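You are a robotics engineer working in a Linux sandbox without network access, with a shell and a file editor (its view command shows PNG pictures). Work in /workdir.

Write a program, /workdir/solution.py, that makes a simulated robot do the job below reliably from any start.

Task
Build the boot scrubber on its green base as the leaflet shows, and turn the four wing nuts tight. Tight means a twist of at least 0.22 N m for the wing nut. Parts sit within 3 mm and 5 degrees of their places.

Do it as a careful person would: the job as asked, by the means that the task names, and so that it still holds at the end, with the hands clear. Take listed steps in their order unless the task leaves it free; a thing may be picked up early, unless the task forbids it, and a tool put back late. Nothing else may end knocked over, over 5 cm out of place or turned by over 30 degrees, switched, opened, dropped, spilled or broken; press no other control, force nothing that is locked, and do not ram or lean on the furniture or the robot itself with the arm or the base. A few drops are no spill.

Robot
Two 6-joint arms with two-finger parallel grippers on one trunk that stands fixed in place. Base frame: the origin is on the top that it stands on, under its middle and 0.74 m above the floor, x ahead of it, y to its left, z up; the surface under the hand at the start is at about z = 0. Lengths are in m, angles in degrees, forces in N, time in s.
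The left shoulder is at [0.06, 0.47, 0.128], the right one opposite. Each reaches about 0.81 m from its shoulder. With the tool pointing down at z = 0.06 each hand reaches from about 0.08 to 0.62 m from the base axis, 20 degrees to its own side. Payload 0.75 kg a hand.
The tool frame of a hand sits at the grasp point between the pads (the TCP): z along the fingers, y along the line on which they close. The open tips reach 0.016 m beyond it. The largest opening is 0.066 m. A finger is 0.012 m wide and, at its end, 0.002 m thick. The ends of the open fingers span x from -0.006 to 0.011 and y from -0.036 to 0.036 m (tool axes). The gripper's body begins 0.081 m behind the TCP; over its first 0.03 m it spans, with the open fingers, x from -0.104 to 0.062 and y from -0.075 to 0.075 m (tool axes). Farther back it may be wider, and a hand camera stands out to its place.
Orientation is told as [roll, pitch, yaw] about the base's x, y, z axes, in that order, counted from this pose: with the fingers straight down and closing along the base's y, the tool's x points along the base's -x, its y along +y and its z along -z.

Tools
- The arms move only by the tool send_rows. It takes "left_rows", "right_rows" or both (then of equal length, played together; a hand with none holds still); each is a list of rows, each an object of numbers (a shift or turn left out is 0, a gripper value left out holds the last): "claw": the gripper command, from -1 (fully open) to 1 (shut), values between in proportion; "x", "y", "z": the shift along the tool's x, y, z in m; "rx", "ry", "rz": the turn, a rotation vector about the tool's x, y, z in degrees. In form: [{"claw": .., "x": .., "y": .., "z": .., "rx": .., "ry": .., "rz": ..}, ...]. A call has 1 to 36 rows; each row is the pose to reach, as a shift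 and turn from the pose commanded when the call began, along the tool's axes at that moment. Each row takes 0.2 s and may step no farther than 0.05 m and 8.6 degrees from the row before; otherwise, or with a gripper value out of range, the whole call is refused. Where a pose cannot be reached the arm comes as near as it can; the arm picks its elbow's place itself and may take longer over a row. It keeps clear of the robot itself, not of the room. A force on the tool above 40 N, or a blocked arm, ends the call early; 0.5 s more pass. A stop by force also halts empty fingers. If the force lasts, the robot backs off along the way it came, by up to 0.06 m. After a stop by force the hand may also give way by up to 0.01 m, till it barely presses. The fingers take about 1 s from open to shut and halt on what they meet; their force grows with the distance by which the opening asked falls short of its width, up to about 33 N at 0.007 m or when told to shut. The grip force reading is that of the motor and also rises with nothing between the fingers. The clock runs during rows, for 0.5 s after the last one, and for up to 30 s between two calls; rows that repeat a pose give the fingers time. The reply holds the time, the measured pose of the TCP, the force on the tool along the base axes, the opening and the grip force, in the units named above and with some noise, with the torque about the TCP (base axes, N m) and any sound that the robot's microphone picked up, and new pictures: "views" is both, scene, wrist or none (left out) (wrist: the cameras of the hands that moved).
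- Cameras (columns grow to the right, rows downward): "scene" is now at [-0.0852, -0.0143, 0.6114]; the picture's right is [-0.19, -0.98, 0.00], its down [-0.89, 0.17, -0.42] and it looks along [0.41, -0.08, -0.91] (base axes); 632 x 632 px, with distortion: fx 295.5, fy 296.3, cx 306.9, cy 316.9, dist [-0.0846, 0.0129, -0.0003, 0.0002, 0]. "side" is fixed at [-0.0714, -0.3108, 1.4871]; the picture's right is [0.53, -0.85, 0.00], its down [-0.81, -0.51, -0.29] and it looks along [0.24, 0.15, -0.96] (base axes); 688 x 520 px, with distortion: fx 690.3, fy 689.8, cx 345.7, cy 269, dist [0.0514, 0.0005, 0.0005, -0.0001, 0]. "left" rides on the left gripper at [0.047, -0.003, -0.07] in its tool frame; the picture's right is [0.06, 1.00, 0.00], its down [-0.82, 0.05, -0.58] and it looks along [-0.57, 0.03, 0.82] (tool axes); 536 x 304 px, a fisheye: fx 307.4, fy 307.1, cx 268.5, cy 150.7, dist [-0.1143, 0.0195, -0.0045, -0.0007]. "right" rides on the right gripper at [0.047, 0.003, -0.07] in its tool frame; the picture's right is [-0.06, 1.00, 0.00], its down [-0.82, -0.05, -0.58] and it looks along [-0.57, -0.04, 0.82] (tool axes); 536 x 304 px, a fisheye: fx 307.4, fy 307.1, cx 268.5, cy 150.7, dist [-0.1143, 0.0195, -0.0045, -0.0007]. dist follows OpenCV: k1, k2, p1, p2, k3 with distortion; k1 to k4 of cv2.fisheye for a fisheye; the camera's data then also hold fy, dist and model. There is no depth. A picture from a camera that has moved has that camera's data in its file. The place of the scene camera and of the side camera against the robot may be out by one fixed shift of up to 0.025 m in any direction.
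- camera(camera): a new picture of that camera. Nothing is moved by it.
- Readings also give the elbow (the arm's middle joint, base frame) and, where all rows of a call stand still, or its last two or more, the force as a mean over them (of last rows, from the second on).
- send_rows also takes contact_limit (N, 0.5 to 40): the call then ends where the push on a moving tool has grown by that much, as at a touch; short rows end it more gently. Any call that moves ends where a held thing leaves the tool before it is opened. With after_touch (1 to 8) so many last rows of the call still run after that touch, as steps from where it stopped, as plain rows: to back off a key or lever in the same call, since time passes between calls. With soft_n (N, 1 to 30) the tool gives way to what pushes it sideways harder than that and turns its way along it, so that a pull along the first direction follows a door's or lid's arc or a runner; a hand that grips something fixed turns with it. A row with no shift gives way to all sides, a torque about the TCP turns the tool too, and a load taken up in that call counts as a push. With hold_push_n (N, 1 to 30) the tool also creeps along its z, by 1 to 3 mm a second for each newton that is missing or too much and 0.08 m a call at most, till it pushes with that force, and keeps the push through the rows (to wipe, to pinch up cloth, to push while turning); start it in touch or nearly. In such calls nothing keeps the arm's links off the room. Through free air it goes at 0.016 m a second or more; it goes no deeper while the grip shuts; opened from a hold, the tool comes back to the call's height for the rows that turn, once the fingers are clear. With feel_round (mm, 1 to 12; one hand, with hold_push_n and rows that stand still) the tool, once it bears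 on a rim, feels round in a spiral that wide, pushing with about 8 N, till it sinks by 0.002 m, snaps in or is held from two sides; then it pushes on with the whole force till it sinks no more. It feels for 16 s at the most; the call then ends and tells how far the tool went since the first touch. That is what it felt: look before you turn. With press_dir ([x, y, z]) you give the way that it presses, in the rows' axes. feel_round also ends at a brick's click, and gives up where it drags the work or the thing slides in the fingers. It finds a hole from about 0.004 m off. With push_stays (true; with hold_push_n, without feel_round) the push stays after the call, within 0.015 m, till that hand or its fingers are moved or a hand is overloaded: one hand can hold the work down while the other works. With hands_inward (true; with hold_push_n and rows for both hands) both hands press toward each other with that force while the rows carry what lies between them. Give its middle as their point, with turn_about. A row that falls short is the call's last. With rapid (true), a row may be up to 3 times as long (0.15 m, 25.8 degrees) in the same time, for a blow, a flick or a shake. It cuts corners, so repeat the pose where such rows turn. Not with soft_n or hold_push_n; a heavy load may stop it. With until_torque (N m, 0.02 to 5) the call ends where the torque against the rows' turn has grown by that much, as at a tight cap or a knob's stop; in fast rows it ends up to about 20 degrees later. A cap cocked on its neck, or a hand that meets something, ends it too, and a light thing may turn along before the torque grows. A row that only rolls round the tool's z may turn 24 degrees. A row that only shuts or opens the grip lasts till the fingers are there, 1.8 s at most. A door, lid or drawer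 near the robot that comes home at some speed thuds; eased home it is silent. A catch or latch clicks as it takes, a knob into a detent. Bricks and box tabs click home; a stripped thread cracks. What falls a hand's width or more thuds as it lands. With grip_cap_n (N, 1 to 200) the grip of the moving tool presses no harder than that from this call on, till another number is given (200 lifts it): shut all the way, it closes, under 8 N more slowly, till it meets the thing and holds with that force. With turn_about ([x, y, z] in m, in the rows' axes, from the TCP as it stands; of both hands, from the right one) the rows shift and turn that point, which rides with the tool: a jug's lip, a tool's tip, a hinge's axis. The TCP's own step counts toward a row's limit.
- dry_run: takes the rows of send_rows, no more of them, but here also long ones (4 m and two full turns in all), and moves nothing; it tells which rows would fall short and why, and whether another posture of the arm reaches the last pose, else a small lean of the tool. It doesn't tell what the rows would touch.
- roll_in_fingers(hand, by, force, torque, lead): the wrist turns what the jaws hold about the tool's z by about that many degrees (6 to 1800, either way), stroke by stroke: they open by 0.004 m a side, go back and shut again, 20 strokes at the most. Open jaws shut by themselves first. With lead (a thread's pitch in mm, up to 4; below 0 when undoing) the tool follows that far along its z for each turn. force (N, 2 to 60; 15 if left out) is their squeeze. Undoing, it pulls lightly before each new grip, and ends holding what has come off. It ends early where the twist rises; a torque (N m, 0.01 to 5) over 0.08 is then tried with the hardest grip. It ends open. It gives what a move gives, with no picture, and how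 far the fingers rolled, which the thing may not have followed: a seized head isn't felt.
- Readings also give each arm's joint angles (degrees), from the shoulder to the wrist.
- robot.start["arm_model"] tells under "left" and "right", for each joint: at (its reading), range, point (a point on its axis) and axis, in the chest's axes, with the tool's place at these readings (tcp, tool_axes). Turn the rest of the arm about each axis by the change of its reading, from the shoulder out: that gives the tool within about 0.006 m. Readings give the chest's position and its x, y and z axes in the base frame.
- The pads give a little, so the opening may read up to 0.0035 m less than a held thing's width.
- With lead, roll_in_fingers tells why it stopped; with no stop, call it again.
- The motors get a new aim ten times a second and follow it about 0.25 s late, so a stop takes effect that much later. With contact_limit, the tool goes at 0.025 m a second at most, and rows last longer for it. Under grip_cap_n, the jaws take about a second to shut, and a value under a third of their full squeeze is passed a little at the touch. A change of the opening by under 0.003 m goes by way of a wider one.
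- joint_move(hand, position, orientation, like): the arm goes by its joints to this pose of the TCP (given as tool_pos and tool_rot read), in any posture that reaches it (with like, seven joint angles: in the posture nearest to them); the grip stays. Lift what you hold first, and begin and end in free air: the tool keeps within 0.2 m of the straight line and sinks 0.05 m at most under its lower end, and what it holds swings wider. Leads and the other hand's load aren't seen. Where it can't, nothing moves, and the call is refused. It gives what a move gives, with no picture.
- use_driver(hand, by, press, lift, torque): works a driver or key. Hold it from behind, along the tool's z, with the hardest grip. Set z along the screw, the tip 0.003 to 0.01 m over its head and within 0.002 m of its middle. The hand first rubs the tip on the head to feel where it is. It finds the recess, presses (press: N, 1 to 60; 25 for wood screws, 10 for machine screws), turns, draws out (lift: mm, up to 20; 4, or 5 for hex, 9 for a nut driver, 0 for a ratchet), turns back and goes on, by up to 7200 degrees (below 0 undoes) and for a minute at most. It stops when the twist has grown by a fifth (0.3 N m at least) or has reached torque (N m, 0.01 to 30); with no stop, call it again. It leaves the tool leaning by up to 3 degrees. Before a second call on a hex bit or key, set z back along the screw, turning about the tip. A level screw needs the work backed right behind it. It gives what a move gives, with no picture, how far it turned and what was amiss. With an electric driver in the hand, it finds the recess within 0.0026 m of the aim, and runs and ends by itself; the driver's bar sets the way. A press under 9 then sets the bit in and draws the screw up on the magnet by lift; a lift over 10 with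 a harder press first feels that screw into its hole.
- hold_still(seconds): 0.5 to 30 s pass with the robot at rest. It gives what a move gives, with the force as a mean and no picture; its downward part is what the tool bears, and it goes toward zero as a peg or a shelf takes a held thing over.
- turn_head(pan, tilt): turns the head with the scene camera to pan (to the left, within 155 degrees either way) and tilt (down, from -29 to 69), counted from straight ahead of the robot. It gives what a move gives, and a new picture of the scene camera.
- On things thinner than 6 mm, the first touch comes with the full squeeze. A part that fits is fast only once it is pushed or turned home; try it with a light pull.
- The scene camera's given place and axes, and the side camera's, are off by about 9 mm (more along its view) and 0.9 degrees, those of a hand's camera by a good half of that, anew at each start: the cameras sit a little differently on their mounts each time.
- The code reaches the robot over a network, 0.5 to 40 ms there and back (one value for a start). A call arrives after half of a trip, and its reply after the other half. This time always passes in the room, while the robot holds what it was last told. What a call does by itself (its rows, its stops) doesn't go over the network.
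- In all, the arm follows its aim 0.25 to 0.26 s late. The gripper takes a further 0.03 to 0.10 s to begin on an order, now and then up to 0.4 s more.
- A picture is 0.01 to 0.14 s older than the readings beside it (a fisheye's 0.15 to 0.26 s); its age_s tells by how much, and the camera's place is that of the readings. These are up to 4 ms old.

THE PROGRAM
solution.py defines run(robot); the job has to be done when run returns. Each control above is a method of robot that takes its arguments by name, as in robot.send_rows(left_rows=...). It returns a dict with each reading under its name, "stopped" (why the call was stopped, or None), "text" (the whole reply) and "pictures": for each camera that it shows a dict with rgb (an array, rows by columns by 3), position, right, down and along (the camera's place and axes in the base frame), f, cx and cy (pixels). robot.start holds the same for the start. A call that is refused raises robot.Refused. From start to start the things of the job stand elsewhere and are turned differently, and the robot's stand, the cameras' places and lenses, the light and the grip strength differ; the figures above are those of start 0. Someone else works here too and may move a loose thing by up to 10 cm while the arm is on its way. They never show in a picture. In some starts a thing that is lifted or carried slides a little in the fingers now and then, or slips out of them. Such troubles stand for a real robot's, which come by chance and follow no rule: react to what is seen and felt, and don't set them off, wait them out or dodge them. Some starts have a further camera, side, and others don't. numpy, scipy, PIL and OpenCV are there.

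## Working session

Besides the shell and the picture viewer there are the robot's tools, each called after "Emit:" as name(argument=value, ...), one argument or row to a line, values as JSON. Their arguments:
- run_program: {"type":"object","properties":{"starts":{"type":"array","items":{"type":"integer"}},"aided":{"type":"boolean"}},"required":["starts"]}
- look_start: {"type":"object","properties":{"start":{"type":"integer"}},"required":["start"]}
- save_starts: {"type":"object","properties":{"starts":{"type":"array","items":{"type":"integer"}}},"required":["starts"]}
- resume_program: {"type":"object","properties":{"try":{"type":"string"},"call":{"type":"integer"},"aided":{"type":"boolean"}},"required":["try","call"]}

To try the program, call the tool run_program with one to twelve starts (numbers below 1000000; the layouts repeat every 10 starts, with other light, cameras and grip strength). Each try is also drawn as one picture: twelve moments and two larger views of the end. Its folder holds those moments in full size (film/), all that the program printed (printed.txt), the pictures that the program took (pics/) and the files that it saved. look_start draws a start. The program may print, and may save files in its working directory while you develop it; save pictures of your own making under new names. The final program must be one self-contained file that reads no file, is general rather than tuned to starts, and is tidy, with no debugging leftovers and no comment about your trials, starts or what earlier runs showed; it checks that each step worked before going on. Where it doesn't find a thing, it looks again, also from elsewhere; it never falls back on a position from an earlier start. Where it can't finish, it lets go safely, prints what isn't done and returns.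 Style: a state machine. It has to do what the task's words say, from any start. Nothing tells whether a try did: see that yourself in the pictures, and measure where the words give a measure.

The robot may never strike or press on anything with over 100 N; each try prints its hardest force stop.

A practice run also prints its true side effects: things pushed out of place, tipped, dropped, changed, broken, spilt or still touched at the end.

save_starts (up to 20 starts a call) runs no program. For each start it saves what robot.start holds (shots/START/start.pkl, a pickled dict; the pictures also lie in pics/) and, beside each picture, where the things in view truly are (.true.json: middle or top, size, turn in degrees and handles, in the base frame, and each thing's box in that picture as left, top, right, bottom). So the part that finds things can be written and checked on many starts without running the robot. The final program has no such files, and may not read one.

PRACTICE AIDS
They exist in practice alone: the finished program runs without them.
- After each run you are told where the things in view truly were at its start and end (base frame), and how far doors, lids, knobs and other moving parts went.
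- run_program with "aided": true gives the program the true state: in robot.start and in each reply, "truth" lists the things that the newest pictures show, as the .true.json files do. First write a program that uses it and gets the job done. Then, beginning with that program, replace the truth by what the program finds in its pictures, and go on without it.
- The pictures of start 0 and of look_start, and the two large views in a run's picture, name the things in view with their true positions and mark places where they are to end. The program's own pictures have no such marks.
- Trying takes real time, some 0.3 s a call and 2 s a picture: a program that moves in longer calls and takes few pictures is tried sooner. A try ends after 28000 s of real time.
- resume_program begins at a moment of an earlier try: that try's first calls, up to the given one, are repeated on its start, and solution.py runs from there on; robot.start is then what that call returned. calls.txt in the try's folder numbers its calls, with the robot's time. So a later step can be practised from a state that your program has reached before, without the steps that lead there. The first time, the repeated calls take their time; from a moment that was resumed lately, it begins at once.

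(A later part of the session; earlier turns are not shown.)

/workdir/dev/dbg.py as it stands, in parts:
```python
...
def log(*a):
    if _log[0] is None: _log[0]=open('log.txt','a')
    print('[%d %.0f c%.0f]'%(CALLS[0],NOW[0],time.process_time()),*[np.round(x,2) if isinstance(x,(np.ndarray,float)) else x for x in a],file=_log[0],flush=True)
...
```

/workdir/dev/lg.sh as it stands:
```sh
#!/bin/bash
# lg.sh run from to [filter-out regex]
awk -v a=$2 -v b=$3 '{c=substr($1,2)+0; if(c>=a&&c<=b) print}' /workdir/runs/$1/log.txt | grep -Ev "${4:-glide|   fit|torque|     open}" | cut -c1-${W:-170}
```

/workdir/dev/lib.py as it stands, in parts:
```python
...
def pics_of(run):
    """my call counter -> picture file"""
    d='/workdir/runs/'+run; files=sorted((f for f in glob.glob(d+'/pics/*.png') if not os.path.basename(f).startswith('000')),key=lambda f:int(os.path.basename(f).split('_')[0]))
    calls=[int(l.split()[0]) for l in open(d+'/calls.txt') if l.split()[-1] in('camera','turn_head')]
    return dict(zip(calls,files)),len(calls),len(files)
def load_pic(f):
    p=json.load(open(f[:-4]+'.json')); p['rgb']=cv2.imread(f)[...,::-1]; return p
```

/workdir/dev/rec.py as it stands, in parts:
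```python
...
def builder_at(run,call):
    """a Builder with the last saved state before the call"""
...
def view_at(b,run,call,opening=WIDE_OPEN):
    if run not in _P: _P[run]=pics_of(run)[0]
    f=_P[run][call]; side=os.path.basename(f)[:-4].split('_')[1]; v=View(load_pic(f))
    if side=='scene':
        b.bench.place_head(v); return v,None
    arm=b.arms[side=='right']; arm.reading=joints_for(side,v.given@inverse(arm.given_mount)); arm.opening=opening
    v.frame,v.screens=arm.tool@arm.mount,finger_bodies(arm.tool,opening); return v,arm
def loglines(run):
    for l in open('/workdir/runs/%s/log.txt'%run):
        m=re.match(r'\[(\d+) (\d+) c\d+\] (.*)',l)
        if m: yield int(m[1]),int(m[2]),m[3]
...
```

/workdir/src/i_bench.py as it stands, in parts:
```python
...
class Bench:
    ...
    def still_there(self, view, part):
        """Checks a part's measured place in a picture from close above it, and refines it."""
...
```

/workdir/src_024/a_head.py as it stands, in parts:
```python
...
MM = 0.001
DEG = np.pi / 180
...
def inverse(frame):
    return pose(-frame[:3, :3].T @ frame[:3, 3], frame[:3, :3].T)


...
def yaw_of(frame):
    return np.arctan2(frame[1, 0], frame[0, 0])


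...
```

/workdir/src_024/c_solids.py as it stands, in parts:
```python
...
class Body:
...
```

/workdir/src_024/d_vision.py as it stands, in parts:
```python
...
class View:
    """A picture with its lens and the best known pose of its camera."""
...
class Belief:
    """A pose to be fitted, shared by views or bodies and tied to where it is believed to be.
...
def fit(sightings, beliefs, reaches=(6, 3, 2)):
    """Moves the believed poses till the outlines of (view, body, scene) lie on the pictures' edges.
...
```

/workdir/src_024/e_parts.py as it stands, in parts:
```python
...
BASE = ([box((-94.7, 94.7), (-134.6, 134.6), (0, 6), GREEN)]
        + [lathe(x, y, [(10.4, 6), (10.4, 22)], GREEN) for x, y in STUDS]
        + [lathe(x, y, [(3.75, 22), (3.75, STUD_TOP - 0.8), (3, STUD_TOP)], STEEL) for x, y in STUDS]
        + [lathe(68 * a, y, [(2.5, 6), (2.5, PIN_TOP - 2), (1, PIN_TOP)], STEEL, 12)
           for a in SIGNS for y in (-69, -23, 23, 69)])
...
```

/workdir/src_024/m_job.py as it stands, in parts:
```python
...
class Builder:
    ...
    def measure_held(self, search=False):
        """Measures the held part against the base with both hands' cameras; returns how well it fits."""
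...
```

View /workdir/v/a.jpg

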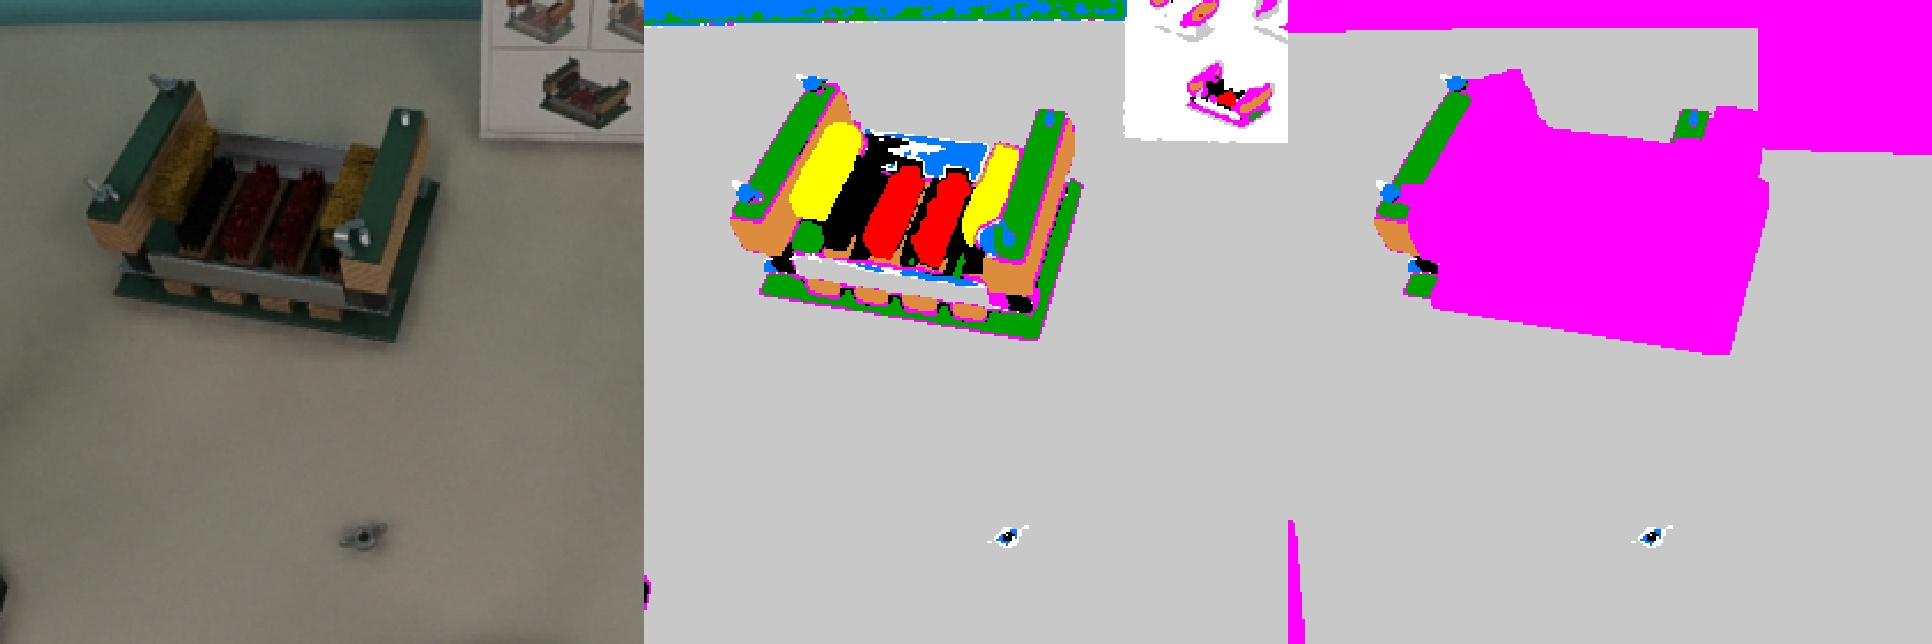

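```bash
cd /workdir; grep -n "SETBACK\|DROP" runs/024_start64/log.txt | cut -c1-140 | head -20; W=200 dev/lg.sh 024_start64 1 2000 "glide|torque|   open|   fit|go_and_see|agree|== (align|insert|lower|bring|run_down|tighten|start_nut|choose|count_in|verify|search)|on_pegs|still_there|stock" | grep -A24 "DROP bar"
```

```text
110:[110 264 c15] SETBACK align Setback('the red sole brush is not seen in the fingers') 
138:[136 334 c17] DROP sole f 0.91 [308.  22. 105.] from base [-15. -21. 103.]
141:[138 337 c17] SETBACK bring Setback('dropped on purpose') 
364:[302 687 c33] DROP bar f 0.82 [306.  88. 222.] from base [-18.  45. 219.]
368:[304 689 c33] SETBACK bring Setback('dropped on purpose') 
474:[385 896 c44] SETBACK grasp Setback('the scraper bar has been moved') 
579:[451 1032 c53] SETBACK align Setback('the scraper bar has slid too far in the fingers') 
781:[587 1272 c65] SETBACK align Setback('the scraper bar does not go on') 
991:[722 1513 c77] SETBACK align Setback('the scraper bar does not go on') 
1197:[857 1755 c90] SETBACK align Setback('the scraper bar does not go on') 
1408:[993 1997 c102] SETBACK align Setback('the scraper bar does not go on') 
1620:[1131 2238 c113] SETBACK align Setback('the scraper bar does not go on') 
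1816:[1258 2468 c125] SETBACK align Setback('the scraper bar does not go on') 
2025:[1397 2712 c137] SETBACK align Setback('the scraper bar does not go on') 
[302 687 c33] DROP bar f 0.82 [306.  88. 222.] from base [-18.  45. 219.]
[303 688 c33] !! send_rows  {'heard': 'thud'} []
[304 689 c33] SETBACK bring Setback('dropped on purpose') 
[304 689 c33] == recover
[305 690 c33] == review
[307 694 c34]   track_base True [323.73  42.47   2.1 ] -1.17
[316 722 c38]   TRACE scraper bar True 3 [327.  81.  54.] up [0.   0.76 0.65]
[321 742 c38] == grasp right scraper bar seat None tilt 0 at [327.  81.  54.] -90 to [140.   0.]
[333 774 c39] == lay_down
[339 790 c39] == inspect left scraper bar seat 1 tilt 8 at [140.   0.   0.] -90 to [392.  41.]
[345 819 c40]   pinpoint True [162.6  15.5  -1.1] 89.7
[345 819 c40] == grasp left scraper bar seat 0 tilt 0 at [163.  15.  -1.] 90 to [256.  44.]
[360 852 c41]   held 0.66 True from target [  4.6   1.7 145.9  -0.3  -0.1   0.2] in hand [-0.  -0.3 -0.1 -0.4 -0.5  0.2]
[364 856 c42]   held 0.71 True from target [ -0.1  -0.6 107.4  -0.5  -0.2   0.1] in hand [-0.3 -0.2  0.5 -0.1 -0.8  0.2]
[372 866 c42]   held 0.71 True from target [ 0.2  0.4 93.1 -0.  -0.  -0.3] in hand [-0.8 -0.2  0.5 -0.2 -1.   0.3]
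[376 874 c43]   held 0.68 True from target [-1.7 -0.3  0.9 -0.4  0.1 -0.5] in hand [-1.  -0.2  0.9 -0.2 -1.3  0.3]
[380 881 c43] == inspect left scraper bar seat None tilt 0 at [609. 279.  13.] -45 to [420. 300.]
[383 889 c44]   pinpoint True [625.7 276.1  -3.2] -46.9
[383 889 c44] == grasp left scraper bar seat None tilt 26 at [626. 276.  -3.] -47 to [420. 300.]
[385 896 c44] SETBACK grasp Setback('the scraper bar has been moved') 
[385 896 c44] == recover
[386 897 c44] == review
[391 917 c45]   track_base True [323.85  42.49   2.1 ] -1.18
[395 930 c46] == inspect left scraper bar seat None tilt 8 at [616. 270.  13.] -47 to [420. 300.]
[398 941 c47]   pinpoint True [631.9 267.4  -2.6] -46.9
```

```bash
cd /workdir; W=200 dev/lg.sh 024_start64 380 480 "glide|torque|   open|go_and_see|try_posture|== (align|insert|lower|bring|run_down|tighten|start_nut|choose|count_in|verify|search)|stock|measure_held" | head -44;  W=200 dev/lg.sh 024_start64 100 110 "glide|torque|   open|go_and_see|try_posture" | tail -14
```

```text
[380 881 c43]    fit d380_9_verify.jpg 114/118 71/134 99/101 166/177 | -0.7 -0.2 -0.5 0.1 0.1 -0.1 | 0.9 -0.3 0.6 0.1 0.1 -0.1 | 0.1 0.4 0.8 -0.2 -0.1 -0.1
[380 881 c43] == inspect left scraper bar seat None tilt 0 at [609. 279.  13.] -45 to [420. 300.]
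[383 889 c44]   pinpoint True [625.7 276.1  -3.2] -46.9
[383 889 c44] == grasp left scraper bar seat None tilt 26 at [626. 276.  -3.] -47 to [420. 300.]
[385 896 c44]    fit d385_4_still_there.jpg 18/101 | 0.6 0.6 0.1 -0.0 0.0 -1.5
[385 896 c44]   still_there False
[385 896 c44] SETBACK grasp Setback('the scraper bar has been moved') 
[385 896 c44] == recover
[386 897 c44] == review
[391 917 c45]    fit d391_5_track_base.jpg 160/174 | 2.1 -2.0 0.0 0.0 -0.0 -0.0
[391 917 c45]   track_base True [323.85  42.49   2.1 ] -1.18
[395 930 c46] == inspect left scraper bar seat None tilt 8 at [616. 270.  13.] -47 to [420. 300.]
[398 941 c47]   pinpoint True [631.9 267.4  -2.6] -46.9
[398 941 c47] == grasp left scraper bar seat 1 tilt 16 at [632. 267.  -3.] -47 to [392.  41.]
[400 949 c47]    fit d400_0_still_there.jpg 197/214 | -1.9 -0.7 -0.2 0.0 -0.0 0.2
[400 949 c47]   still_there True
[414 980 c48]   held 0.88 True from target [ -1.1  -1.2 156.7  -0.    0.    0.4] in hand [-1.  -0.7 -0.3 -0.2 -0.1 -0.1]
[418 985 c49]   held 0.72 True from target [  0.2   0.2 111.3  -0.2  -0.6  -0.1] in hand [-1.3 -0.9 -1.2 -0.6 -0.2 -0. ]
[426 996 c50]   held 0.66 True from target [-2.6 -0.1 97.7  1.4 -0.1 -0.3] in hand [-0.5 -0.9 -2.6 -0.6 -1.7  0.1]
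[426 996 c50]   on_pegs False
[427 1004 c50]   FEEL (np.float64(0.09399995019338783), 0.003)
[430 1006 c50]   held 0.68 True from target [-2.8  0.6 96.3  2.1 -0.1 -0. ] in hand [ 0.3 -0.8 -3.5 -0.7 -3.6 -0.1]
[430 1006 c50]   on_pegs False
[433 1008 c51]   held 0.66 True from target [ -1.3   0.7 110.5   0.9   0.2  -0.3] in hand [ 0.4 -0.8 -3.2 -0.8 -4.3  0.1]
[437 1011 c52]   held 0.75 True from target [  1.2  -0.  109.8  -0.7   0.    0.1] in hand [ 0.  -0.9 -3.8 -0.7 -3.7 -0.1]
[444 1020 c52]   held 0.72 True from target [ -1.9  -0.7 100.6  -0.1  -0.6  -0.4] in hand [ 0.5 -1.  -3.8 -0.7 -4.1  0.3]
[444 1020 c52]   on_pegs False
[445 1028 c52]   FEEL (np.float64(0.09399995019338783), 0.003)
[448 1030 c52]   held 0.64 True from target [-2.5  0.9 96.   2.6  0.  -0.2] in hand [ 1.3 -0.8 -5.9 -0.6 -6.6  0. ]
[448 1030 c52]   on_pegs False
[451 1032 c53]   held 0.63 True from target [ -0.7  -1.1 111.2   0.4   0.4  -0.2] in hand [ 0.6 -0.9 -5.7 -0.4 -7.   0.2]
[451 1032 c53] SETBACK align Setback('the scraper bar has slid too far in the fingers') 
[451 1032 c53] == recover
[453 1037 c53] == lay_down
[460 1056 c53] == review
[464 1072 c54]    fit d464_7_track_base.jpg 157/173 | 1.8 -2.3 0.0 -0.0 -0.0 0.0
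[464 1072 c54]   track_base True [323.63  42.18   2.1 ] -1.18
[468 1085 c54] == inspect left scraper bar seat 1 tilt 8 at [399. 277.   0.] 158 to [392.  41.]
[470 1093 c56]   pinpoint True [396.7 276.   -1.3] 157.6
[470 1093 c56] == grasp left scraper bar seat 1 tilt 8 at [397. 276.  -1.] 158 to [392.  41.]
[473 1100 c56]    fit d473_2_still_there.jpg 132/177 | 0.8 -0.1 0.1 -0.0 -0.0 -0.1
[473 1100 c56]   still_there True
[103 234 c14] == bring
[108 264 c14] == align
[110 264 c14]    fit d110_3_measure_held.jpg 179/226 | 0.1 0.1 0.0 -0.0 -0.0 0.0
[110 264 c14]    fit d110_4_measure_held.jpg 0/0 18/83 90/93 179/225 | -0.6 -0.6 -0.9 0.1 -0.0 0.1 | 1.0 -0.0 0.4 0.0 0.3 0.0 | -0.0 0.0 -0.0 -0.0 -0.0 0.0
[110 264 c15]    fit d110_5_measure_held.jpg 0/0 15/76 90/93 178/219 | -0.9 -0.6 -0.9 0.1 -0.0 0.1 | -0.2 -0.0 0.2 0.0 0.8 0.0 | 0.0 0.0 0.0 0.0 -0.0 0.0
[110 264 c15]   held 0.21 True from target [-2.  -0.1 77.1  0.3  0.2 -0.2] in hand [-1.6 -0.   0.4 -0.   0.3  0. ]
[110 264 c15] SETBACK align Setback('the red sole brush is not seen in the fingers') 
[110 264 c15] == recover
[110 264 c15] == lay_down
```

```bash
cd /workdir; ls runs/024_start64/d44[48]* runs/024_start64/d110*; python3 -c "
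import cv2,numpy as np,glob
L=[sorted(glob.glob('runs/024_start64/d%s*measure_held.jpg'%n))[-1] for n in ('110','437','444')]
cv2.imwrite('v/a.jpg',np.vstack([cv2.imread(f) for f in L]))"
```

```text
runs/024_start64/d1101_6_measure_held.jpg
runs/024_start64/d1101_7_measure_held.jpg
runs/024_start64/d1101_8_measure_held.jpg
runs/024_start64/d1101_9_measure_held.jpg
runs/024_start64/d1109_0_measure_held.jpg
runs/024_start64/d1109_1_measure_held.jpg
runs/024_start64/d1109_2_measure_held.jpg
runs/024_start64/d110_3_measure_held.jpg
runs/024_start64/d110_4_measure_held.jpg
runs/024_start64/d110_5_measure_held.jpg
runs/024_start64/d444_7_measure_held.jpg
runs/024_start64/d444_8_measure_held.jpg
runs/024_start64/d444_9_measure_held.jpg
runs/024_start64/d448_0_measure_held.jpg
runs/024_start64/d448_1_measure_held.jpg
```

View /workdir/v/a.jpg

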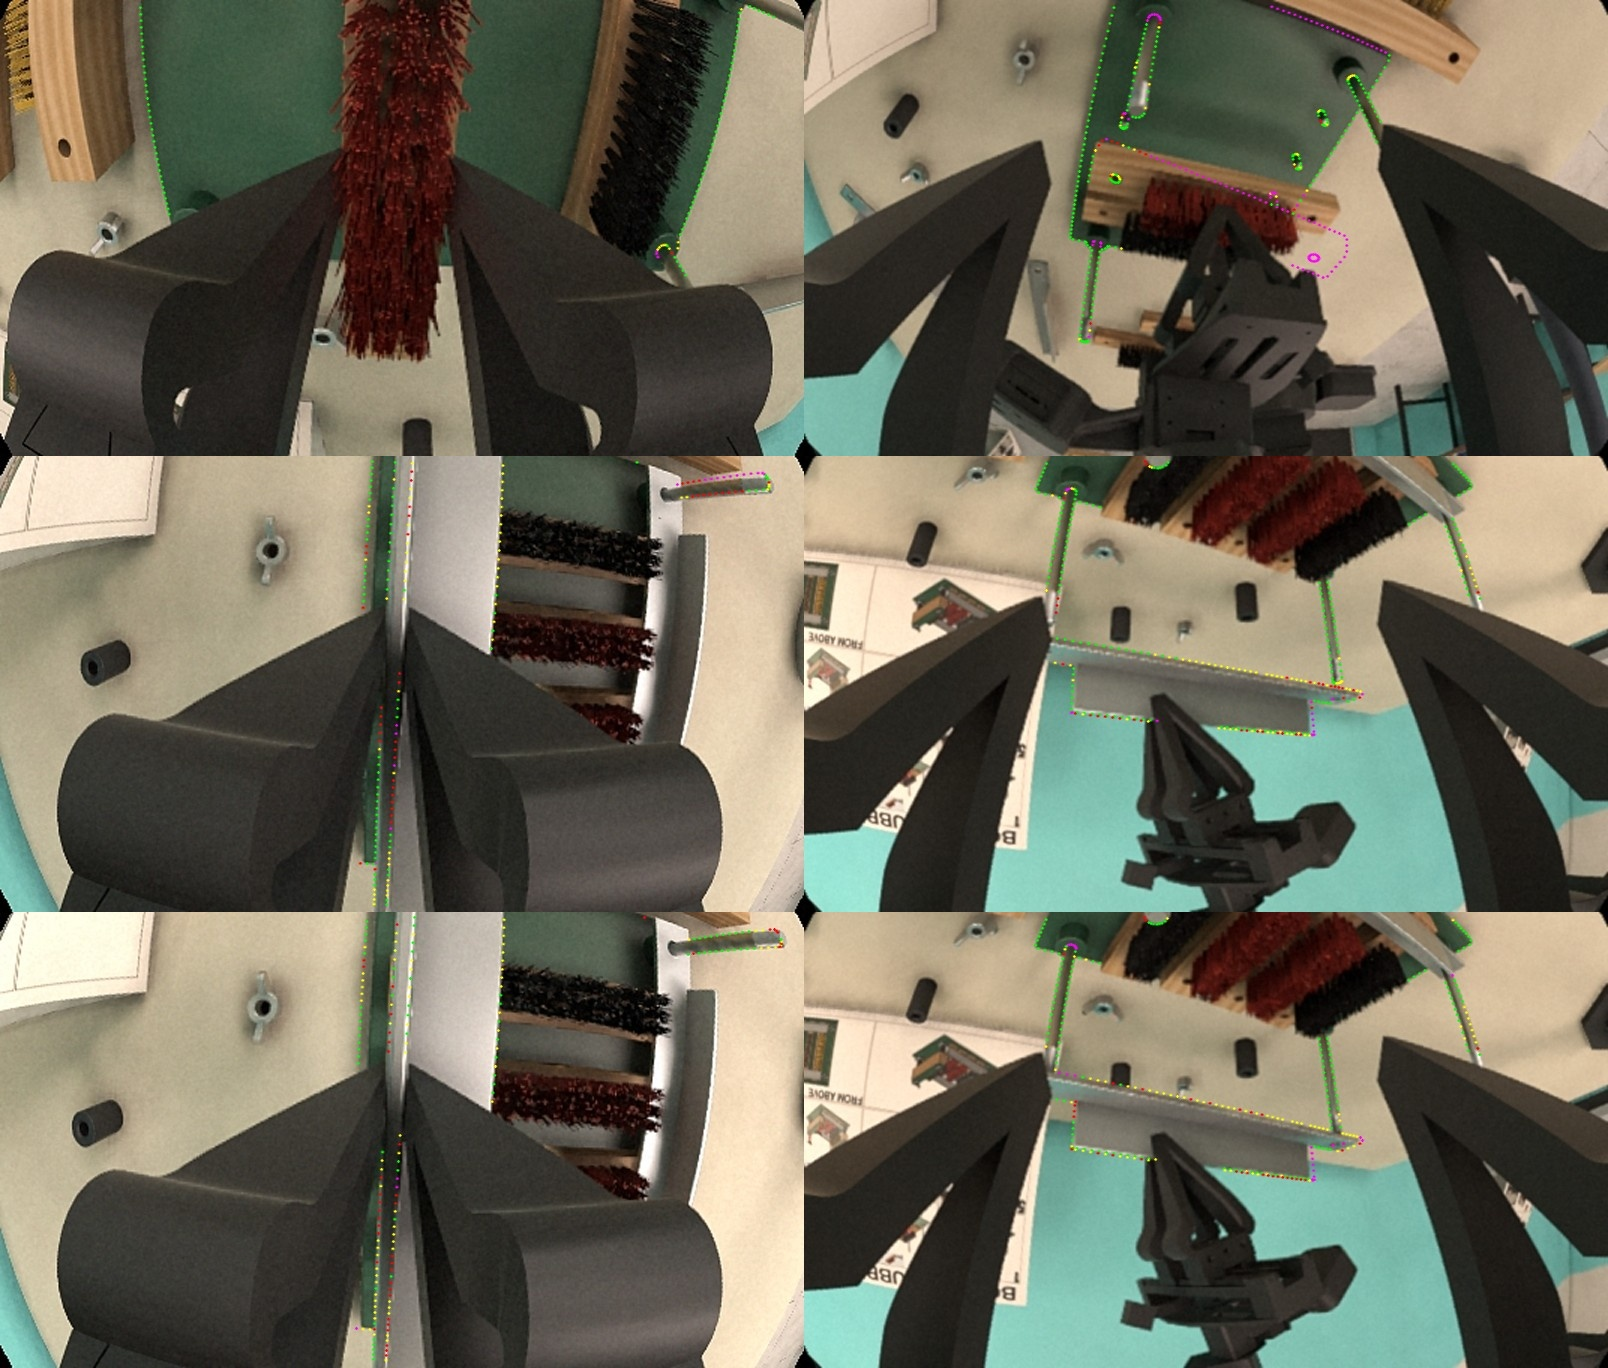

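```bash
cd /workdir/dev; cat t43.py; grep "adjust" ../runs/024_start64/log.txt | tail -1; sed -n 135,240p ../src/d_vision.py
```

```text
# replay measure_held on recorded pictures: run, optional kind filter
from rec import *
import sys
SC=np.array([1e3,1e3,1e3,1/DEG,1/DEG,1/DEG])
def replay(run,only=None,verbose=False):
    L=list(loglines(run)); P=pics_of(run)[0]; res=[]; b=None
    for i,(c,t,s) in enumerate(L):
        if s.startswith('== grasp'): head=s; b=None; gc=c
        if s.startswith('== '): state=s.split()[1]
        if ' 0.0 -> ' in s and 'open' in s: opening=nums(s)[-1]*MM
        if s.startswith('  held') and (only is None or only in head):
            v=nums(s); watching='True' in s
            if b is None:
                b=builder_at(run,c); m=re.match(r'== grasp (\w+) (.*) seat (\w+) tilt (\d+)',head); arm=b.arms[m[1]=='right']; kind=[k for k in SEARCH_ORDER if k.name==m[2]][0]
                at=np.array(nums(head.split(' at ')[1])[:3])*MM; part=Part(kind,pose(at)); b.bench.parts=[p for p in b.bench.parts if p.seat is not None or p.kind is not kind or norm(p.frame[:3,3]-at)>0.04]+[part]; seat=int(m[3])
                view_at(b,run,c-watching,opening)
                best=min(((norm(gap(nudged(b.bench.seat_frame(kind,seat)@sp,np.array(v[1:7])/SC)@g.tool,arm.tool)*[1,1,1,.1,.1,.1]),j,k) for j,g in enumerate(kind.grips) for k,sp in enumerate(kind.turns)))
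                grip=kind.grips[best[1]]; b.move=Move(arm,part,grip,b.bench.seat_frame(kind,seat)@kind.turns[best[2]],seat); b.cell.held[arm]=part,inverse(grip.tool); arm.shut=True
            other=b.cell.other(arm); b.watching=watching
            arm.look=lambda: view_at(b,run,c-watching,opening)[0]; other.look=lambda: view_at(b,run,c)[0]; arm.opening=opening
            try: r=b.measure_held(search=state=='align')
            except Setback as e: print(run,c,e); continue
            new=np.r_[gap(part.frame,b.move.target),gap(inverse(grip.tool@b.cell.held[arm][1]),pose())]*np.tile(SC,2); old=np.array(v[1:13])
            d=new-old; res.append((r-v[0],abs(d[:3]).max()))
            if verbose or abs(d[:3]).max()>1.2 or r<v[0]-0.08: print(run,c,state,kind.name,'%.2f->%.2f'%(v[0],r),'old',old[:3],old[[6,8,10]],'new',new[:3].round(1),new[[6,8,10]].round(1),flush=True)
    res=np.array(res); print(run,len(res),'mean share change %.3f'%res[:,0].mean(),'median shift %.2f'%np.median(res[:,1]))
for run in sys.argv[2:]: replay(run,None if sys.argv[1]=='all' else sys.argv[1])
[50 129 c10] adjust 0.9 [320.63  42.62   2.1 ] -1.26
    def keep(self, chosen):
        for name in ("points", "pixels", "normal", "weight", "inside", "outside"):
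            setattr(self, name, getattr(self, name)[chosen])

    def drop_hidden(self, scene, clearance):
        view = self.view
        distance = norm(carry(self.body.frame, self.points) - view.eye)
        offsets = np.array([-clearance, -0.3, 1.5, clearance])[:, None, None]
        rays = view.rays(self.pixels + offsets * self.normal)
        depth, material = (a.reshape(4, -1) for a in cast(scene, view.eye, rays))
        covered = (depth < distance - 4 * MM) & (material != self.inside)
        self.outside = material[2]
        self.keep(~covered.any(0) & (material[1] == self.inside) & (depth[1] > distance - 12 * MM)
                  & (material[2] != self.inside) & (material[2:] != CLUTTER).all(0))

    def response(self, pixels):
        """How well the picture steps as expected at pixels of shape (edge points, any, 2)."""
        view, normal = self.view, self.normal[:, None]
        side = normal[..., ::-1] * (1.2, -1.2)
        step = sum(view.sample(view.tones, pixels + shift - normal * 0.8)
                   - view.sample(view.tones, pixels + shift + normal * 0.8) for shift in (-side, 0, side)) / 3
        size = norm(step)
        expected = unit((COLOURS[self.inside] - COLOURS[self.outside]) @ TONES.T)
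        agreement = np.maximum((step * expected[:, None]).sum(-1) / np.maximum(size, 1e-6), 0) ** 2
        mirror = (self.inside >= STEEL) | (self.outside >= STEEL)
        return size * np.where(mirror[:, None], 0.7, agreement)

    def search(self, reach):
        """The best step across each edge point: its offset in pixels and the trust in it."""
        offsets = np.arange(-reach - 0.5, reach + 0.6, 0.5)
        score = self.response(self.pixels[:, None] + offsets[:, None] * self.normal[:, None])
        left, middle, right = score[:, :-2], score[:, 1:-1], score[:, 2:]
        peaks = np.where((middle >= left) & (middle > right), middle, 0)
        best = (np.sqrt(peaks) * np.exp(-0.5 * (offsets[1:-1] / reach) ** 2)).argmax(1)
        rows = np.arange(len(best))
        left, middle, right, peak = (a[rows, best] for a in (left, middle, right, peaks))
        fraction = np.clip(0.5 * (right - left) / np.maximum(2 * middle - left - right, 1e-6), -0.5, 0.5)
        return offsets[1:-1][best] + 0.5 * fraction, np.clip((peak - 3) / 12, 0, 1)

    def slopes(self):
        """How far each point moves across its edge in the picture per metre of shift."""
        world = carry(self.body.frame, self.points)
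        moved = self.view.project(world[:, None] + np.eye(3) * 1e-5) - self.view.project(world)[:, None]
        return (moved * self.normal[:, None]).sum(-1) / 1e-5


class Belief:
    """A pose to be fitted, shared by views or bodies and tied to where it is believed to be.

    The doubt is given along and about the axes of `pivot`, a pose that rides with the owners."""

    def __init__(self, owners, shift, tilt, pivot=None):
        self.owners = owners
        pivot = owners[0].frame if pivot is None else pivot
        self.start = self.pivot = pose(pivot[:3, 3], turn(turn_vector(pivot)))
        self.sigma = np.r_[np.broadcast_to(shift, 3), np.broadcast_to(tilt, 3)]
        self.covariance = np.diag(self.sigma ** 2)

    def strain(self):
        return gap(inverse(self.start) @ self.pivot, pose()) / self.sigma

    def apply(self, step):
        moved = self.pivot @ nudged(pose(), step)
        for owner in self.owners:
            owner.frame = moved @ inverse(self.pivot) @ owner.frame
        self.pivot = moved


def fit(sightings, beliefs, reaches=(6, 3, 2)):
    """Moves the believed poses till the outlines of (view, body, scene) lie on the pictures' edges.

    Returns, for each sighting, the length of outline that matched and the length looked for."""
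    sigma = np.concatenate([belief.sigma for belief in beliefs])
    support = np.zeros((len(sightings), 2))
    for reach in reaches:
        found = []
        for index, sighting in enumerate(sightings):
            edges = Edges(*sighting)
            support[index] = 0, edges.weight.sum()
            if len(edges.points):
                offset, trust = edges.search(reach)
                found.append((index, edges, edges.pixels + offset[:, None] * edges.normal, trust, edges.slopes()))
        for scale in (reach / 2, reach / 3, reach / 4):
            matrix = np.eye(len(sigma))
            vector = -np.concatenate([belief.strain() for belief in beliefs])
            for index, edges, target, trust, slopes in found:
                world = carry(edges.body.frame, edges.points)
                miss = ((target - edges.view.project(world)) * edges.normal).sum(1)
                jacobian = np.zeros((len(miss), len(sigma)))
                for i, belief in enumerate(beliefs):
                    sign = (edges.body in belief.owners) - (edges.view in belief.owners)
                    if sign:
                        axes, lever = belief.pivot[:3, :3], np.cross(world - belief.pivot[:3, 3], slopes)
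                        jacobian[:, 6 * i:6 * i + 6] = sign * np.c_[slopes @ axes, lever @ axes] * belief.sigma
                weight = edges.weight * trust / (1 + (miss / scale) ** 2) ** 2
                matrix += jacobian.T @ (jacobian * weight[:, None])
                vector += jacobian.T @ (weight * miss)
                support[index, 0] = edges.weight @ ((trust > 0.25) & (abs(miss) < 1))
            covariance = np.linalg.inv(matrix)
            step, covariance = covariance @ vector * sigma, covariance * np.outer(sigma, sigma)
            for i, belief in enumerate(beliefs):
                belief.apply(step[6 * i:6 * i + 6])
                belief.covariance = covariance[6 * i:6 * i + 6, 6 * i:6 * i + 6]
    return support
```

```bash
cd /workdir; W=150 dev/lg.sh 024_start64 478 530 "torque|   open|go_and_see|try_posture|== |stock" | sed 's/fit d\([0-9]*_[0-9]\)_measure_held.jpg/\1/' | head -48; python3 -c "
import cv2,numpy as np,glob
L=[sorted(glob.glob('runs/024_start64/d%s_*measure_held.jpg'%n))[-1] for n in ('491','499','503') if glob.glob('runs/024_start64/d%s_*measure_held.jpg'%n)]
print(L)"
```

```text
[478 1110 c56]      glide l z 93.2 err [-0.3  0.2 -1.  -0.1  0.2  0.1] F [0.0, -1.0, -4.4] o 3.4 
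[484 1132 c56]    484_3 160/195 | -0.6 0.0 2.7 -0.2 -0.1 -0.1
[484 1132 c56]    484_4 147/155 173/216 23/24 175/196 | -0.1 -0.4 -1.8 -0.1 -0.0 0.0 | -0.1 -0.6 0.1 0.1 0.2 -0.0 | -0.1 -0.2 0.
[484 1132 c56]    484_5 146/155 178/216 23/24 175/196 | -0.2 -0.4 -1.6 -0.1 -0.1 0.0 | -0.2 -0.6 1.9 0.2 0.2 -0.0 | -0.1 -0.2 0.
[484 1132 c56]   held 0.86 True from target [  0.3  -0.7 144.8  -0.    0.2  -0.2] in hand [-0.2 -0.6 -0.1 -0.1  0.1 -0.1]
[485 1133 c56]      glide l z 198.8 err [ 0.5 -0.4  0.6 -0.   0.1 -0.2] F [7.2, -7.6, 1.2] o 3.4 
[486 1136 c56]      glide l z 163.0 err [-1.2  0.1  1.9 -0.3 -0.2  0.1] F [6.7, -8.3, 0.7] o 3.4 
[488 1136 c57]    488_6 177/195 | -0.8 0.1 2.8 -0.2 -0.1 -0.1
[488 1136 c57]    488_7 146/154 136/167 16/24 178/195 | 0.1 -0.6 -2.0 -0.1 -0.0 -0.0 | 0.3 -0.6 -0.1 0.1 -0.0 -0.1 | -0.1 -0.3 0
[488 1136 c57]    488_8 140/153 136/168 18/25 179/195 | 0.2 -0.6 -1.3 -0.1 0.0 -0.0 | -0.3 -0.7 1.8 0.4 -0.3 -0.1 | -0.1 -0.2 0.
[488 1136 c57]    488_9 142/153 141/166 19/25 178/195 | 0.2 -0.5 -1.0 -0.1 0.1 -0.1 | -1.0 -0.7 1.3 0.5 -0.4 -0.0 | -0.1 -0.2 0.
[488 1136 c57]   held 0.87 True from target [ -1.8  -0.2 111.3  -0.3  -0.2   0.1] in hand [-0.4 -0.7 -0.3 -0.1  0.  -0.1]
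[489 1138 c57]      glide l z 157.8 err [-0.6  0.9 -2.9  0.5  0.   0.2] F [-3.4, 2.1, -0.3] o 3.4 
[490 1139 c57]      glide l z 154.8 err [ 0.   0.2 -0.4  0.1  0.1  0.2] F [3.1, -4.5, -1.4] o 3.4 
[491 1142 c57]      glide l z 147.3 err [ 0.1  0.4  7.8 -0.6 -0.4  0. ] F [2.6, -2.6, -1.0] o 3.4 
[493 1142 c57]    493_0 165/187 | -0.8 0.0 2.8 -0.2 -0.1 -0.1
[493 1142 c57]    493_1 140/152 133/162 21/23 173/189 | 0.1 -0.9 -1.6 -0.0 0.0 -0.0 | -0.3 -0.7 -0.6 0.2 -0.3 -0.1 | -0.1 -0.3 0
[493 1142 c57]   held 0.86 True from target [  0.4   0.3 101.6  -0.4  -0.6   0. ] in hand [ 0.  -0.7 -0.8 -0.2 -0.3 -0.1]
[493 1142 c57]   on_pegs False
[494 1149 c57]   FEEL (np.float64(0.09399992951251497), 0.003)
[495 1151 c57]      glide l z 146.2 err [-0.4 -0.7  2.4 -0.2 -0.2 -0.5] F [-6.5, 7.6, -0.9] o 3.4 
[497 1151 c57]    497_2 167/182 | -0.9 -0.0 2.7 -0.2 -0.1 -0.1
[497 1151 c58]    497_3 96/141 100/159 22/25 174/186 | 0.2 -0.0 -1.0 -0.1 0.0 -0.0 | -0.3 -0.6 -0.8 0.3 -2.5 0.2 | -0.1 -0.2 0.4
[497 1151 c58]   held 0.64 True from target [-1.4  0.2 95.4  2.2 -0.3 -0.7] in hand [ 1.4 -0.7 -1.5 -0.3 -2.8  0.2]
[497 1151 c58]   on_pegs False
[498 1154 c58]      glide l z 163.2 err [ 1.   0.2  3.   0.  -0.4 -0. ] F [2.8, -3.0, -2.2] o 3.4 
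[500 1154 c58]    500_4 177/191 | -0.9 -0.0 2.8 -0.2 -0.1 -0.1
[500 1154 c58]    500_5 114/143 117/166 23/24 176/192 | 0.3 -0.2 -0.8 0.1 0.0 0.0 | -0.2 -0.6 0.6 0.5 0.3 0.3 | 0.0 -0.1 0.5 -0.
[500 1154 c58]    500_6 124/143 109/167 24/24 177/192 | 0.2 -0.4 -0.6 0.0 0.0 0.0 | -0.0 -0.5 1.0 -0.0 0.7 0.2 | 0.0 -0.1 0.5 -0
[500 1154 c58]    500_7 123/144 118/165 23/23 177/192 | -0.2 -0.3 -0.6 0.1 0.0 -0.0 | -1.1 -0.6 0.6 0.0 0.4 0.2 | 0.0 -0.1 0.5 -
[500 1154 c58]   held 0.77 True from target [  0.7  -4.6 112.1   0.5  -0.2  -0. ] in hand [-3.8 -0.6 -0.1 -0.1 -3.4  0.2]
[501 1155 c58]      glide l z 165.7 err [-0.3 -0.1  1.4 -0.2 -0.1  0. ] F [6.0, -7.5, 0.8] o 3.4 
[502 1156 c58]      glide l z 162.7 err [ 0.3  0.4 -1.  -0.2 -0.1  0. ] F [1.2, -1.5, 1.2] o 3.4 
[504 1156 c58]    504_8 178/191 | -0.8 -0.0 2.7 -0.2 -0.1 -0.1
[504 1156 c58]    504_9 126/145 145/163 15/24 180/192 | 0.2 -1.0 -1.8 -0.1 0.0 -0.0 | -0.3 -0.6 -0.8 0.2 0.1 0.1 | -0.0 -0.3 0.3
[504 1156 c59]    504_0 121/143 145/164 18/24 180/192 | 0.1 -1.0 -1.3 -0.1 0.1 -0.0 | -0.8 -0.7 2.0 0.4 0.0 0.1 | -0.0 -0.3 0.3 
[504 1156 c59]   held 0.87 True from target [  0.7   0.4 110.   -0.4  -0.1   0.1] in hand [-3.4 -0.7 -0.7 -0.2 -3.3  0.1]
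[505 1159 c59]      glide l z 157.0 err [ 0.7  0.5 -1.3  0.2  0.  -0.1] F [-1.6, 2.3, 0.4] o 3.4 
[506 1160 c59]      glide l z 154.0 err [-0.2 -1.   2.1 -0.1 -0.1 -0.2] F [6.5, -5.9, 0.3] o 3.4 
[507 1161 c59]      glide l z 154.0 err [-1.1 -0.1  2.1 -0.1 -0.1 -0.1] F [5.0, -5.1, 0.2] o 3.4 
[508 1163 c59]      glide l z 154.0 err [ 0.8 -0.3 -0.4  0.  -0.   0.1] F [-5.1, 5.8, -2.8] o 3.4 
[509 1164 c59]      glide l z 154.0 err [0.2 0.5 0.2 0.  0.1 0.1] F [5.7, -6.8, 0.0] o 3.4 
[510 1167 c59]      glide l z 146.5 err [ 0.6 -0.1  6.8 -0.6 -0.5  0.1] F [5.1, -4.2, 5.7] o 3.4 
[512 1167 c59]    512_1 165/185 | -0.9 -0.0 2.7 -0.2 -0.1 -0.1
[512 1167 c59]    512_2 108/140 127/160 19/24 167/184 | 0.3 -0.9 -1.3 -0.1 0.0 -0.0 | 0.0 -0.5 -0.7 0.3 -0.6 0.2 | -0.1 -0.2 0.3
[512 1167 c59]   held 0.78 True from target [  0.3  -0.2 100.5  -0.1  -0.6   0.1] in hand [-3.1 -0.6 -1.4 -0.3 -3.9  0.2]
[512 1167 c59]   on_pegs False
[513 1175 c59]   FEEL (np.float64(0.09399992951251497), 0.003)
[]
```

```bash
cd /workdir; python3 -c "
import cv2,numpy as np,glob
L=['runs/024_start64/d493_1_measure_held.jpg','runs/024_start64/d512_2_measure_held.jpg']
ims=[cv2.imread(f) for f in L]
cv2.imwrite('v/a.jpg',cv2.resize(np.vstack(ims),None,fx=1.2,fy=1.2,interpolation=cv2.INTER_CUBIC))"
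```

```text
(no output)
```

View /workdir/v/a.jpg

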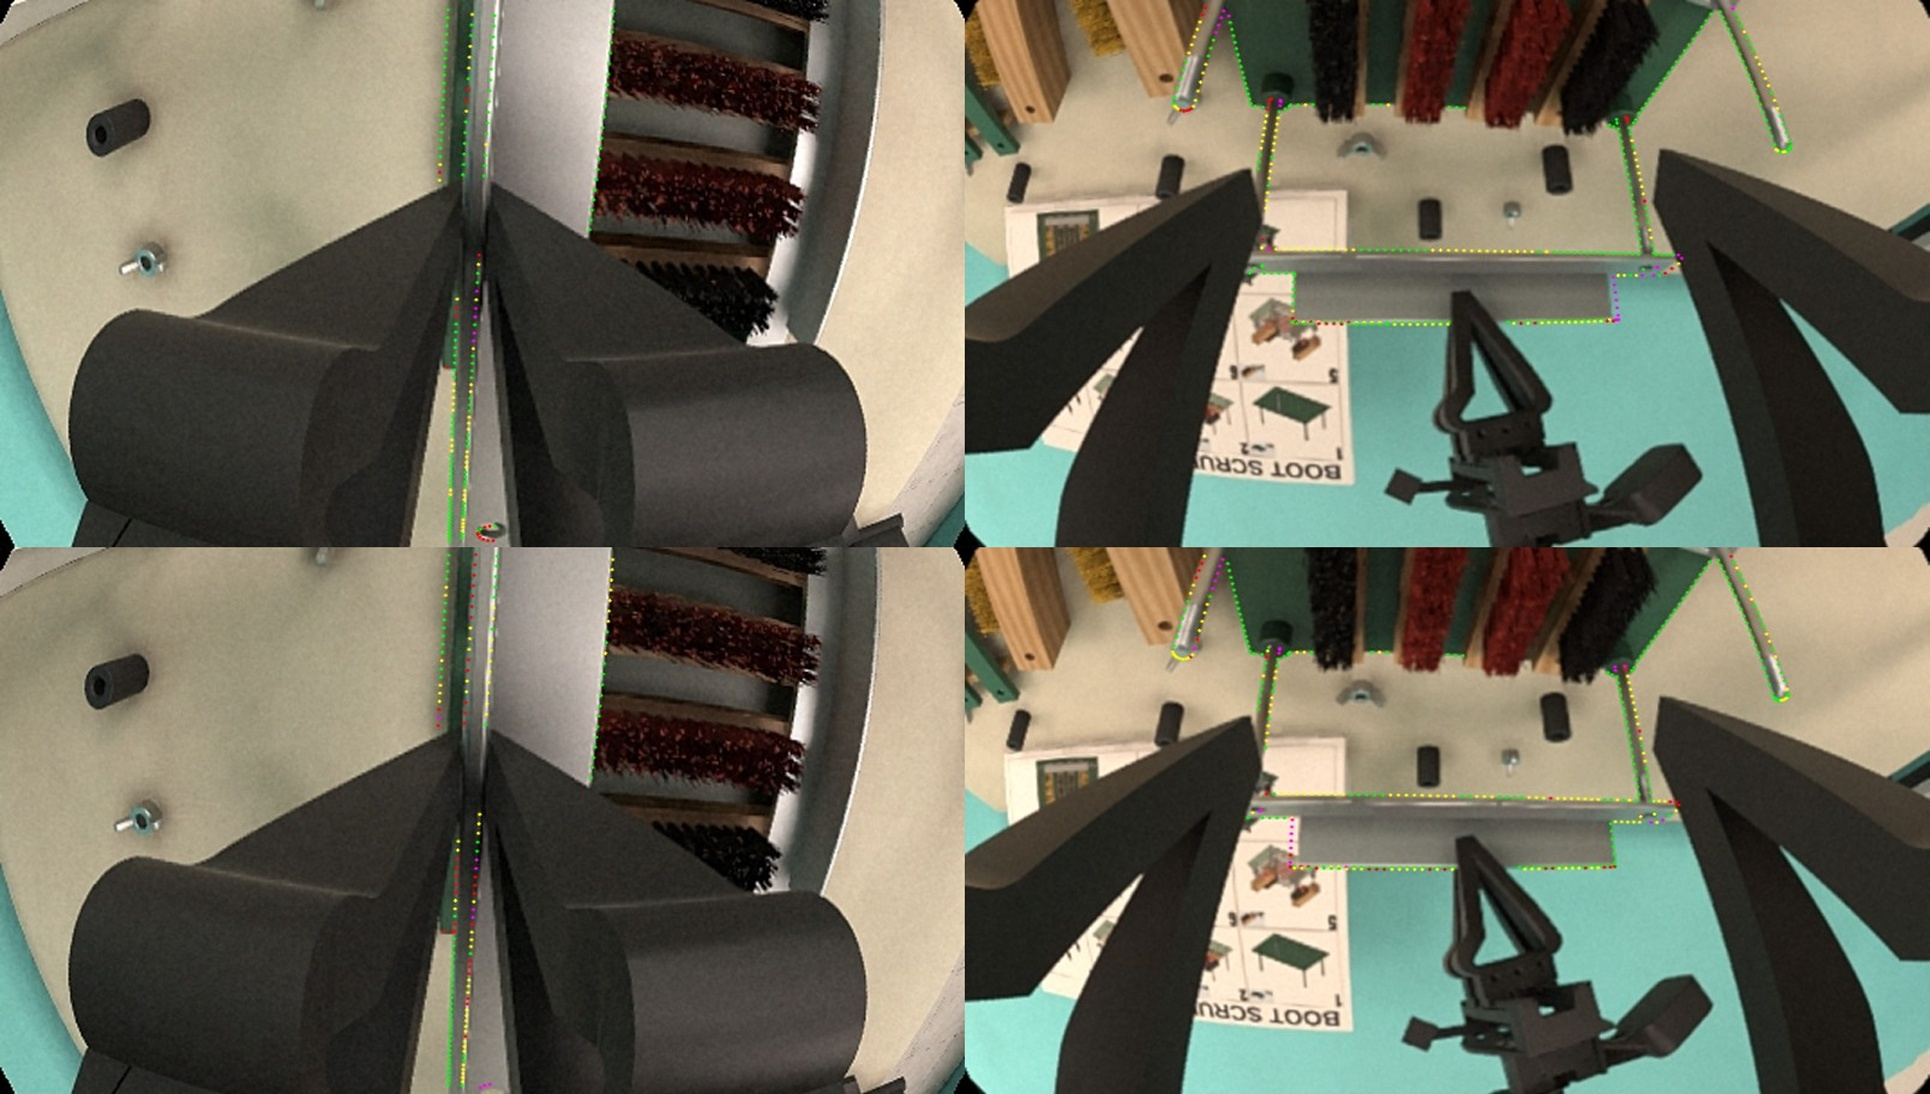

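```bash
cd /workdir/dev; grep "stock\|track_base [TF]" ../runs/024_start64/log.txt | cut -c1-70 | head -14; cat > t52.py <<'E'
from rec import *
run='024_start64'; P=pics_of(run)[0]
calls=[c-1 for c,t,l in loglines(run) if l.startswith('stock')][:7]
b=builder_at(run,calls[0]); B=b.bench; v0=view_at(b,run,calls[0])[0]
for c in calls:
    v=View(load_pic(P[c])); v.frame=v0.frame@inverse(v0.given)@v.given
    base=Body(BASE,B.base.frame); s=fit([(v,base,[base])],[Belief([base],(4*MM,4*MM,1e-5),(1e-4,1e-4,2*DEG))],(4,3,2))
    print(c,s,base.frame[:3,3]*1e3,yaw_of(base.frame)/DEG)
im=cv2.imread(P[492]); cv2.imwrite('/workdir/v/a.jpg',cv2.resize(im[:220,200:340],None,fx=4,fy=4,interpolation=cv2.INTER_CUBIC))
E
python3 t52.py
```

```text
[53 133 c11] stock sid(262,-124) sid(269,-223) red(243,315) red(283,44
[120 291 c16]   track_base True [323.48  42.31   2.1 ] -1.19
[124 305 c16] stock sid(266,-124) sid(271,-223) red(139,103) red(243,3
[141 342 c18]   track_base True [323.38  42.33   2.1 ] -1.17
[157 394 c23] stock red(311,44) sid(266,-124) sid(269,-223) red(243,31
[290 655 c32] stock sid(271,-225) sid(262,-124) cov(341,-396) cov(343,
[307 694 c34]   track_base True [323.73  42.47   2.1 ] -1.17
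[321 742 c38] stock scr(326,80) sid(266,-124) sid(271,-223) cov(343,-3
[391 917 c45]   track_base True [323.85  42.49   2.1 ] -1.18
[395 930 c46] stock sid(271,-225) sid(264,-124) cov(343,-396) cov(343,
[464 1072 c54]   track_base True [323.63  42.18   2.1 ] -1.18
[468 1085 c54] stock sid(269,-223) sid(264,-124) cov(339,-396) cov(343
[600 1312 c65]   track_base True [323.49  41.82   2.1 ] -1.22
[604 1325 c66] stock sid(266,-124) sid(269,-223) cov(335,-331) cov(343
52 [[143.261 164.019]] [320.636  42.617   2.095] -1.2502447223118107
123 [[141.088 163.992]] [320.85   42.552   2.095] -1.254779603798005
156 [[135.731 163.991]] [321.014  42.596   2.095] -1.272014713634416
289 [[129.109 163.973]] [321.319  42.501   2.095] -1.2185027200062675
320 [[125.591 163.997]] [321.207  42.5     2.095] -1.3471113537706323
394 [[123.921 163.956]] [321.574  42.585   2.095] -1.3332639990086737
467 [[124.703 163.949]] [321.763  42.517   2.095] -1.2646121731113316
```

View /workdir/v/a.jpg

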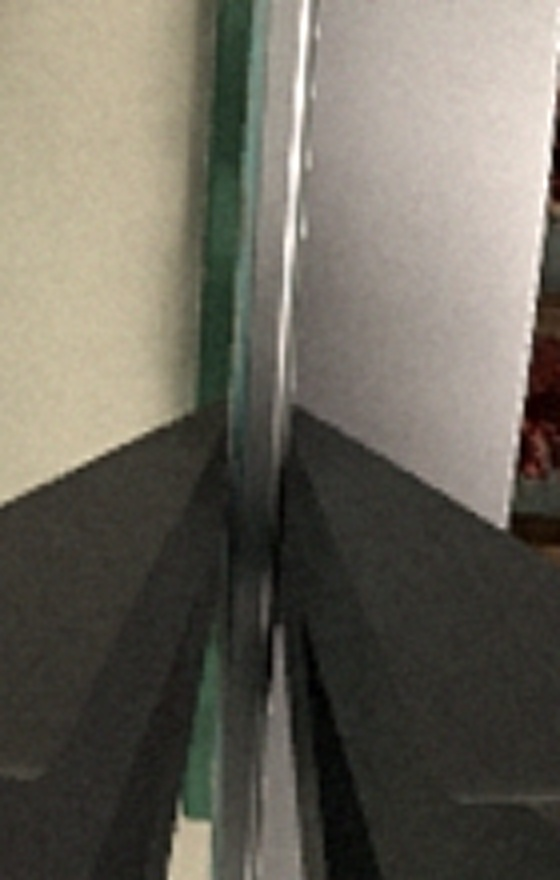

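```bash
cd /workdir; for s in 60 61 64 65 66 67 68 69; do grep "SETBACK" runs/024_start$s/log.txt | grep "moved\|get down\|not go on\|close on\|met some" | awk -v s=$s '{print s, $1, $6,$7,$8,$9,$10,$11,$12}' | head -5; done; python3 - <<'E'
import cv2,numpy as np,glob,re
ims=[]
for s in (61,64,65,67,68,69):
    cs=[int(re.match(r'\[(\d+)',l)[1]) for l in open('/workdir/runs/024_start%d/log.txt'%s) if 'has been moved' in l][:2 if s in (65,68) else 1]
    for c in cs:
        im=cv2.imread(glob.glob('/workdir/runs/024_start%d/d%03d_*still_there.jpg'%(s,c))[0]); cv2.putText(im,'%d:%d'%(s,c),(330,440),0,0.9,(0,255,255),2); ims.append(im)
ims+=[ims[0]*0]*(len(ims)%2)
cv2.imwrite('/workdir/v/a.jpg',np.vstack([np.hstack(ims[i:i+2]) for i in range(0,len(ims),2)]))
E
```

```text
60 [118 Setback('the fingers did not get down') 
61 [446 Setback('the side brush has been moved') 
64 [385 Setback('the scraper bar has been moved') 
64 [587 Setback('the scraper bar does not go on')
64 [722 Setback('the scraper bar does not go on')
64 [857 Setback('the scraper bar does not go on')
64 [993 Setback('the scraper bar does not go on')
65 [418 Setback('the spacer tube has been moved') 
65 [810 Setback('the cover strip has been moved') 
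65 [825 Setback('the cover strip has been moved') 
65 [840 Setback('the cover strip has been moved') 
65 [954 Setback('the cover strip has been moved') 
66 [300 Setback('the fingers did not get down') 
67 [301 Setback('the scraper bar has been moved') 
68 [150 Setback('the fingers did not get down') 
68 [497 Setback('the scraper bar has been moved') 
68 [512 Setback('the scraper bar has been moved') 
68 [524 Setback('the scraper bar has been moved') 
68 [538 Setback('the scraper bar has been moved') 
69 [368 Setback('the spacer tube has been moved') 
69 [660 Setback('the side brush has been moved') 
69 [1164 Setback('the wing nut does not go on')
```

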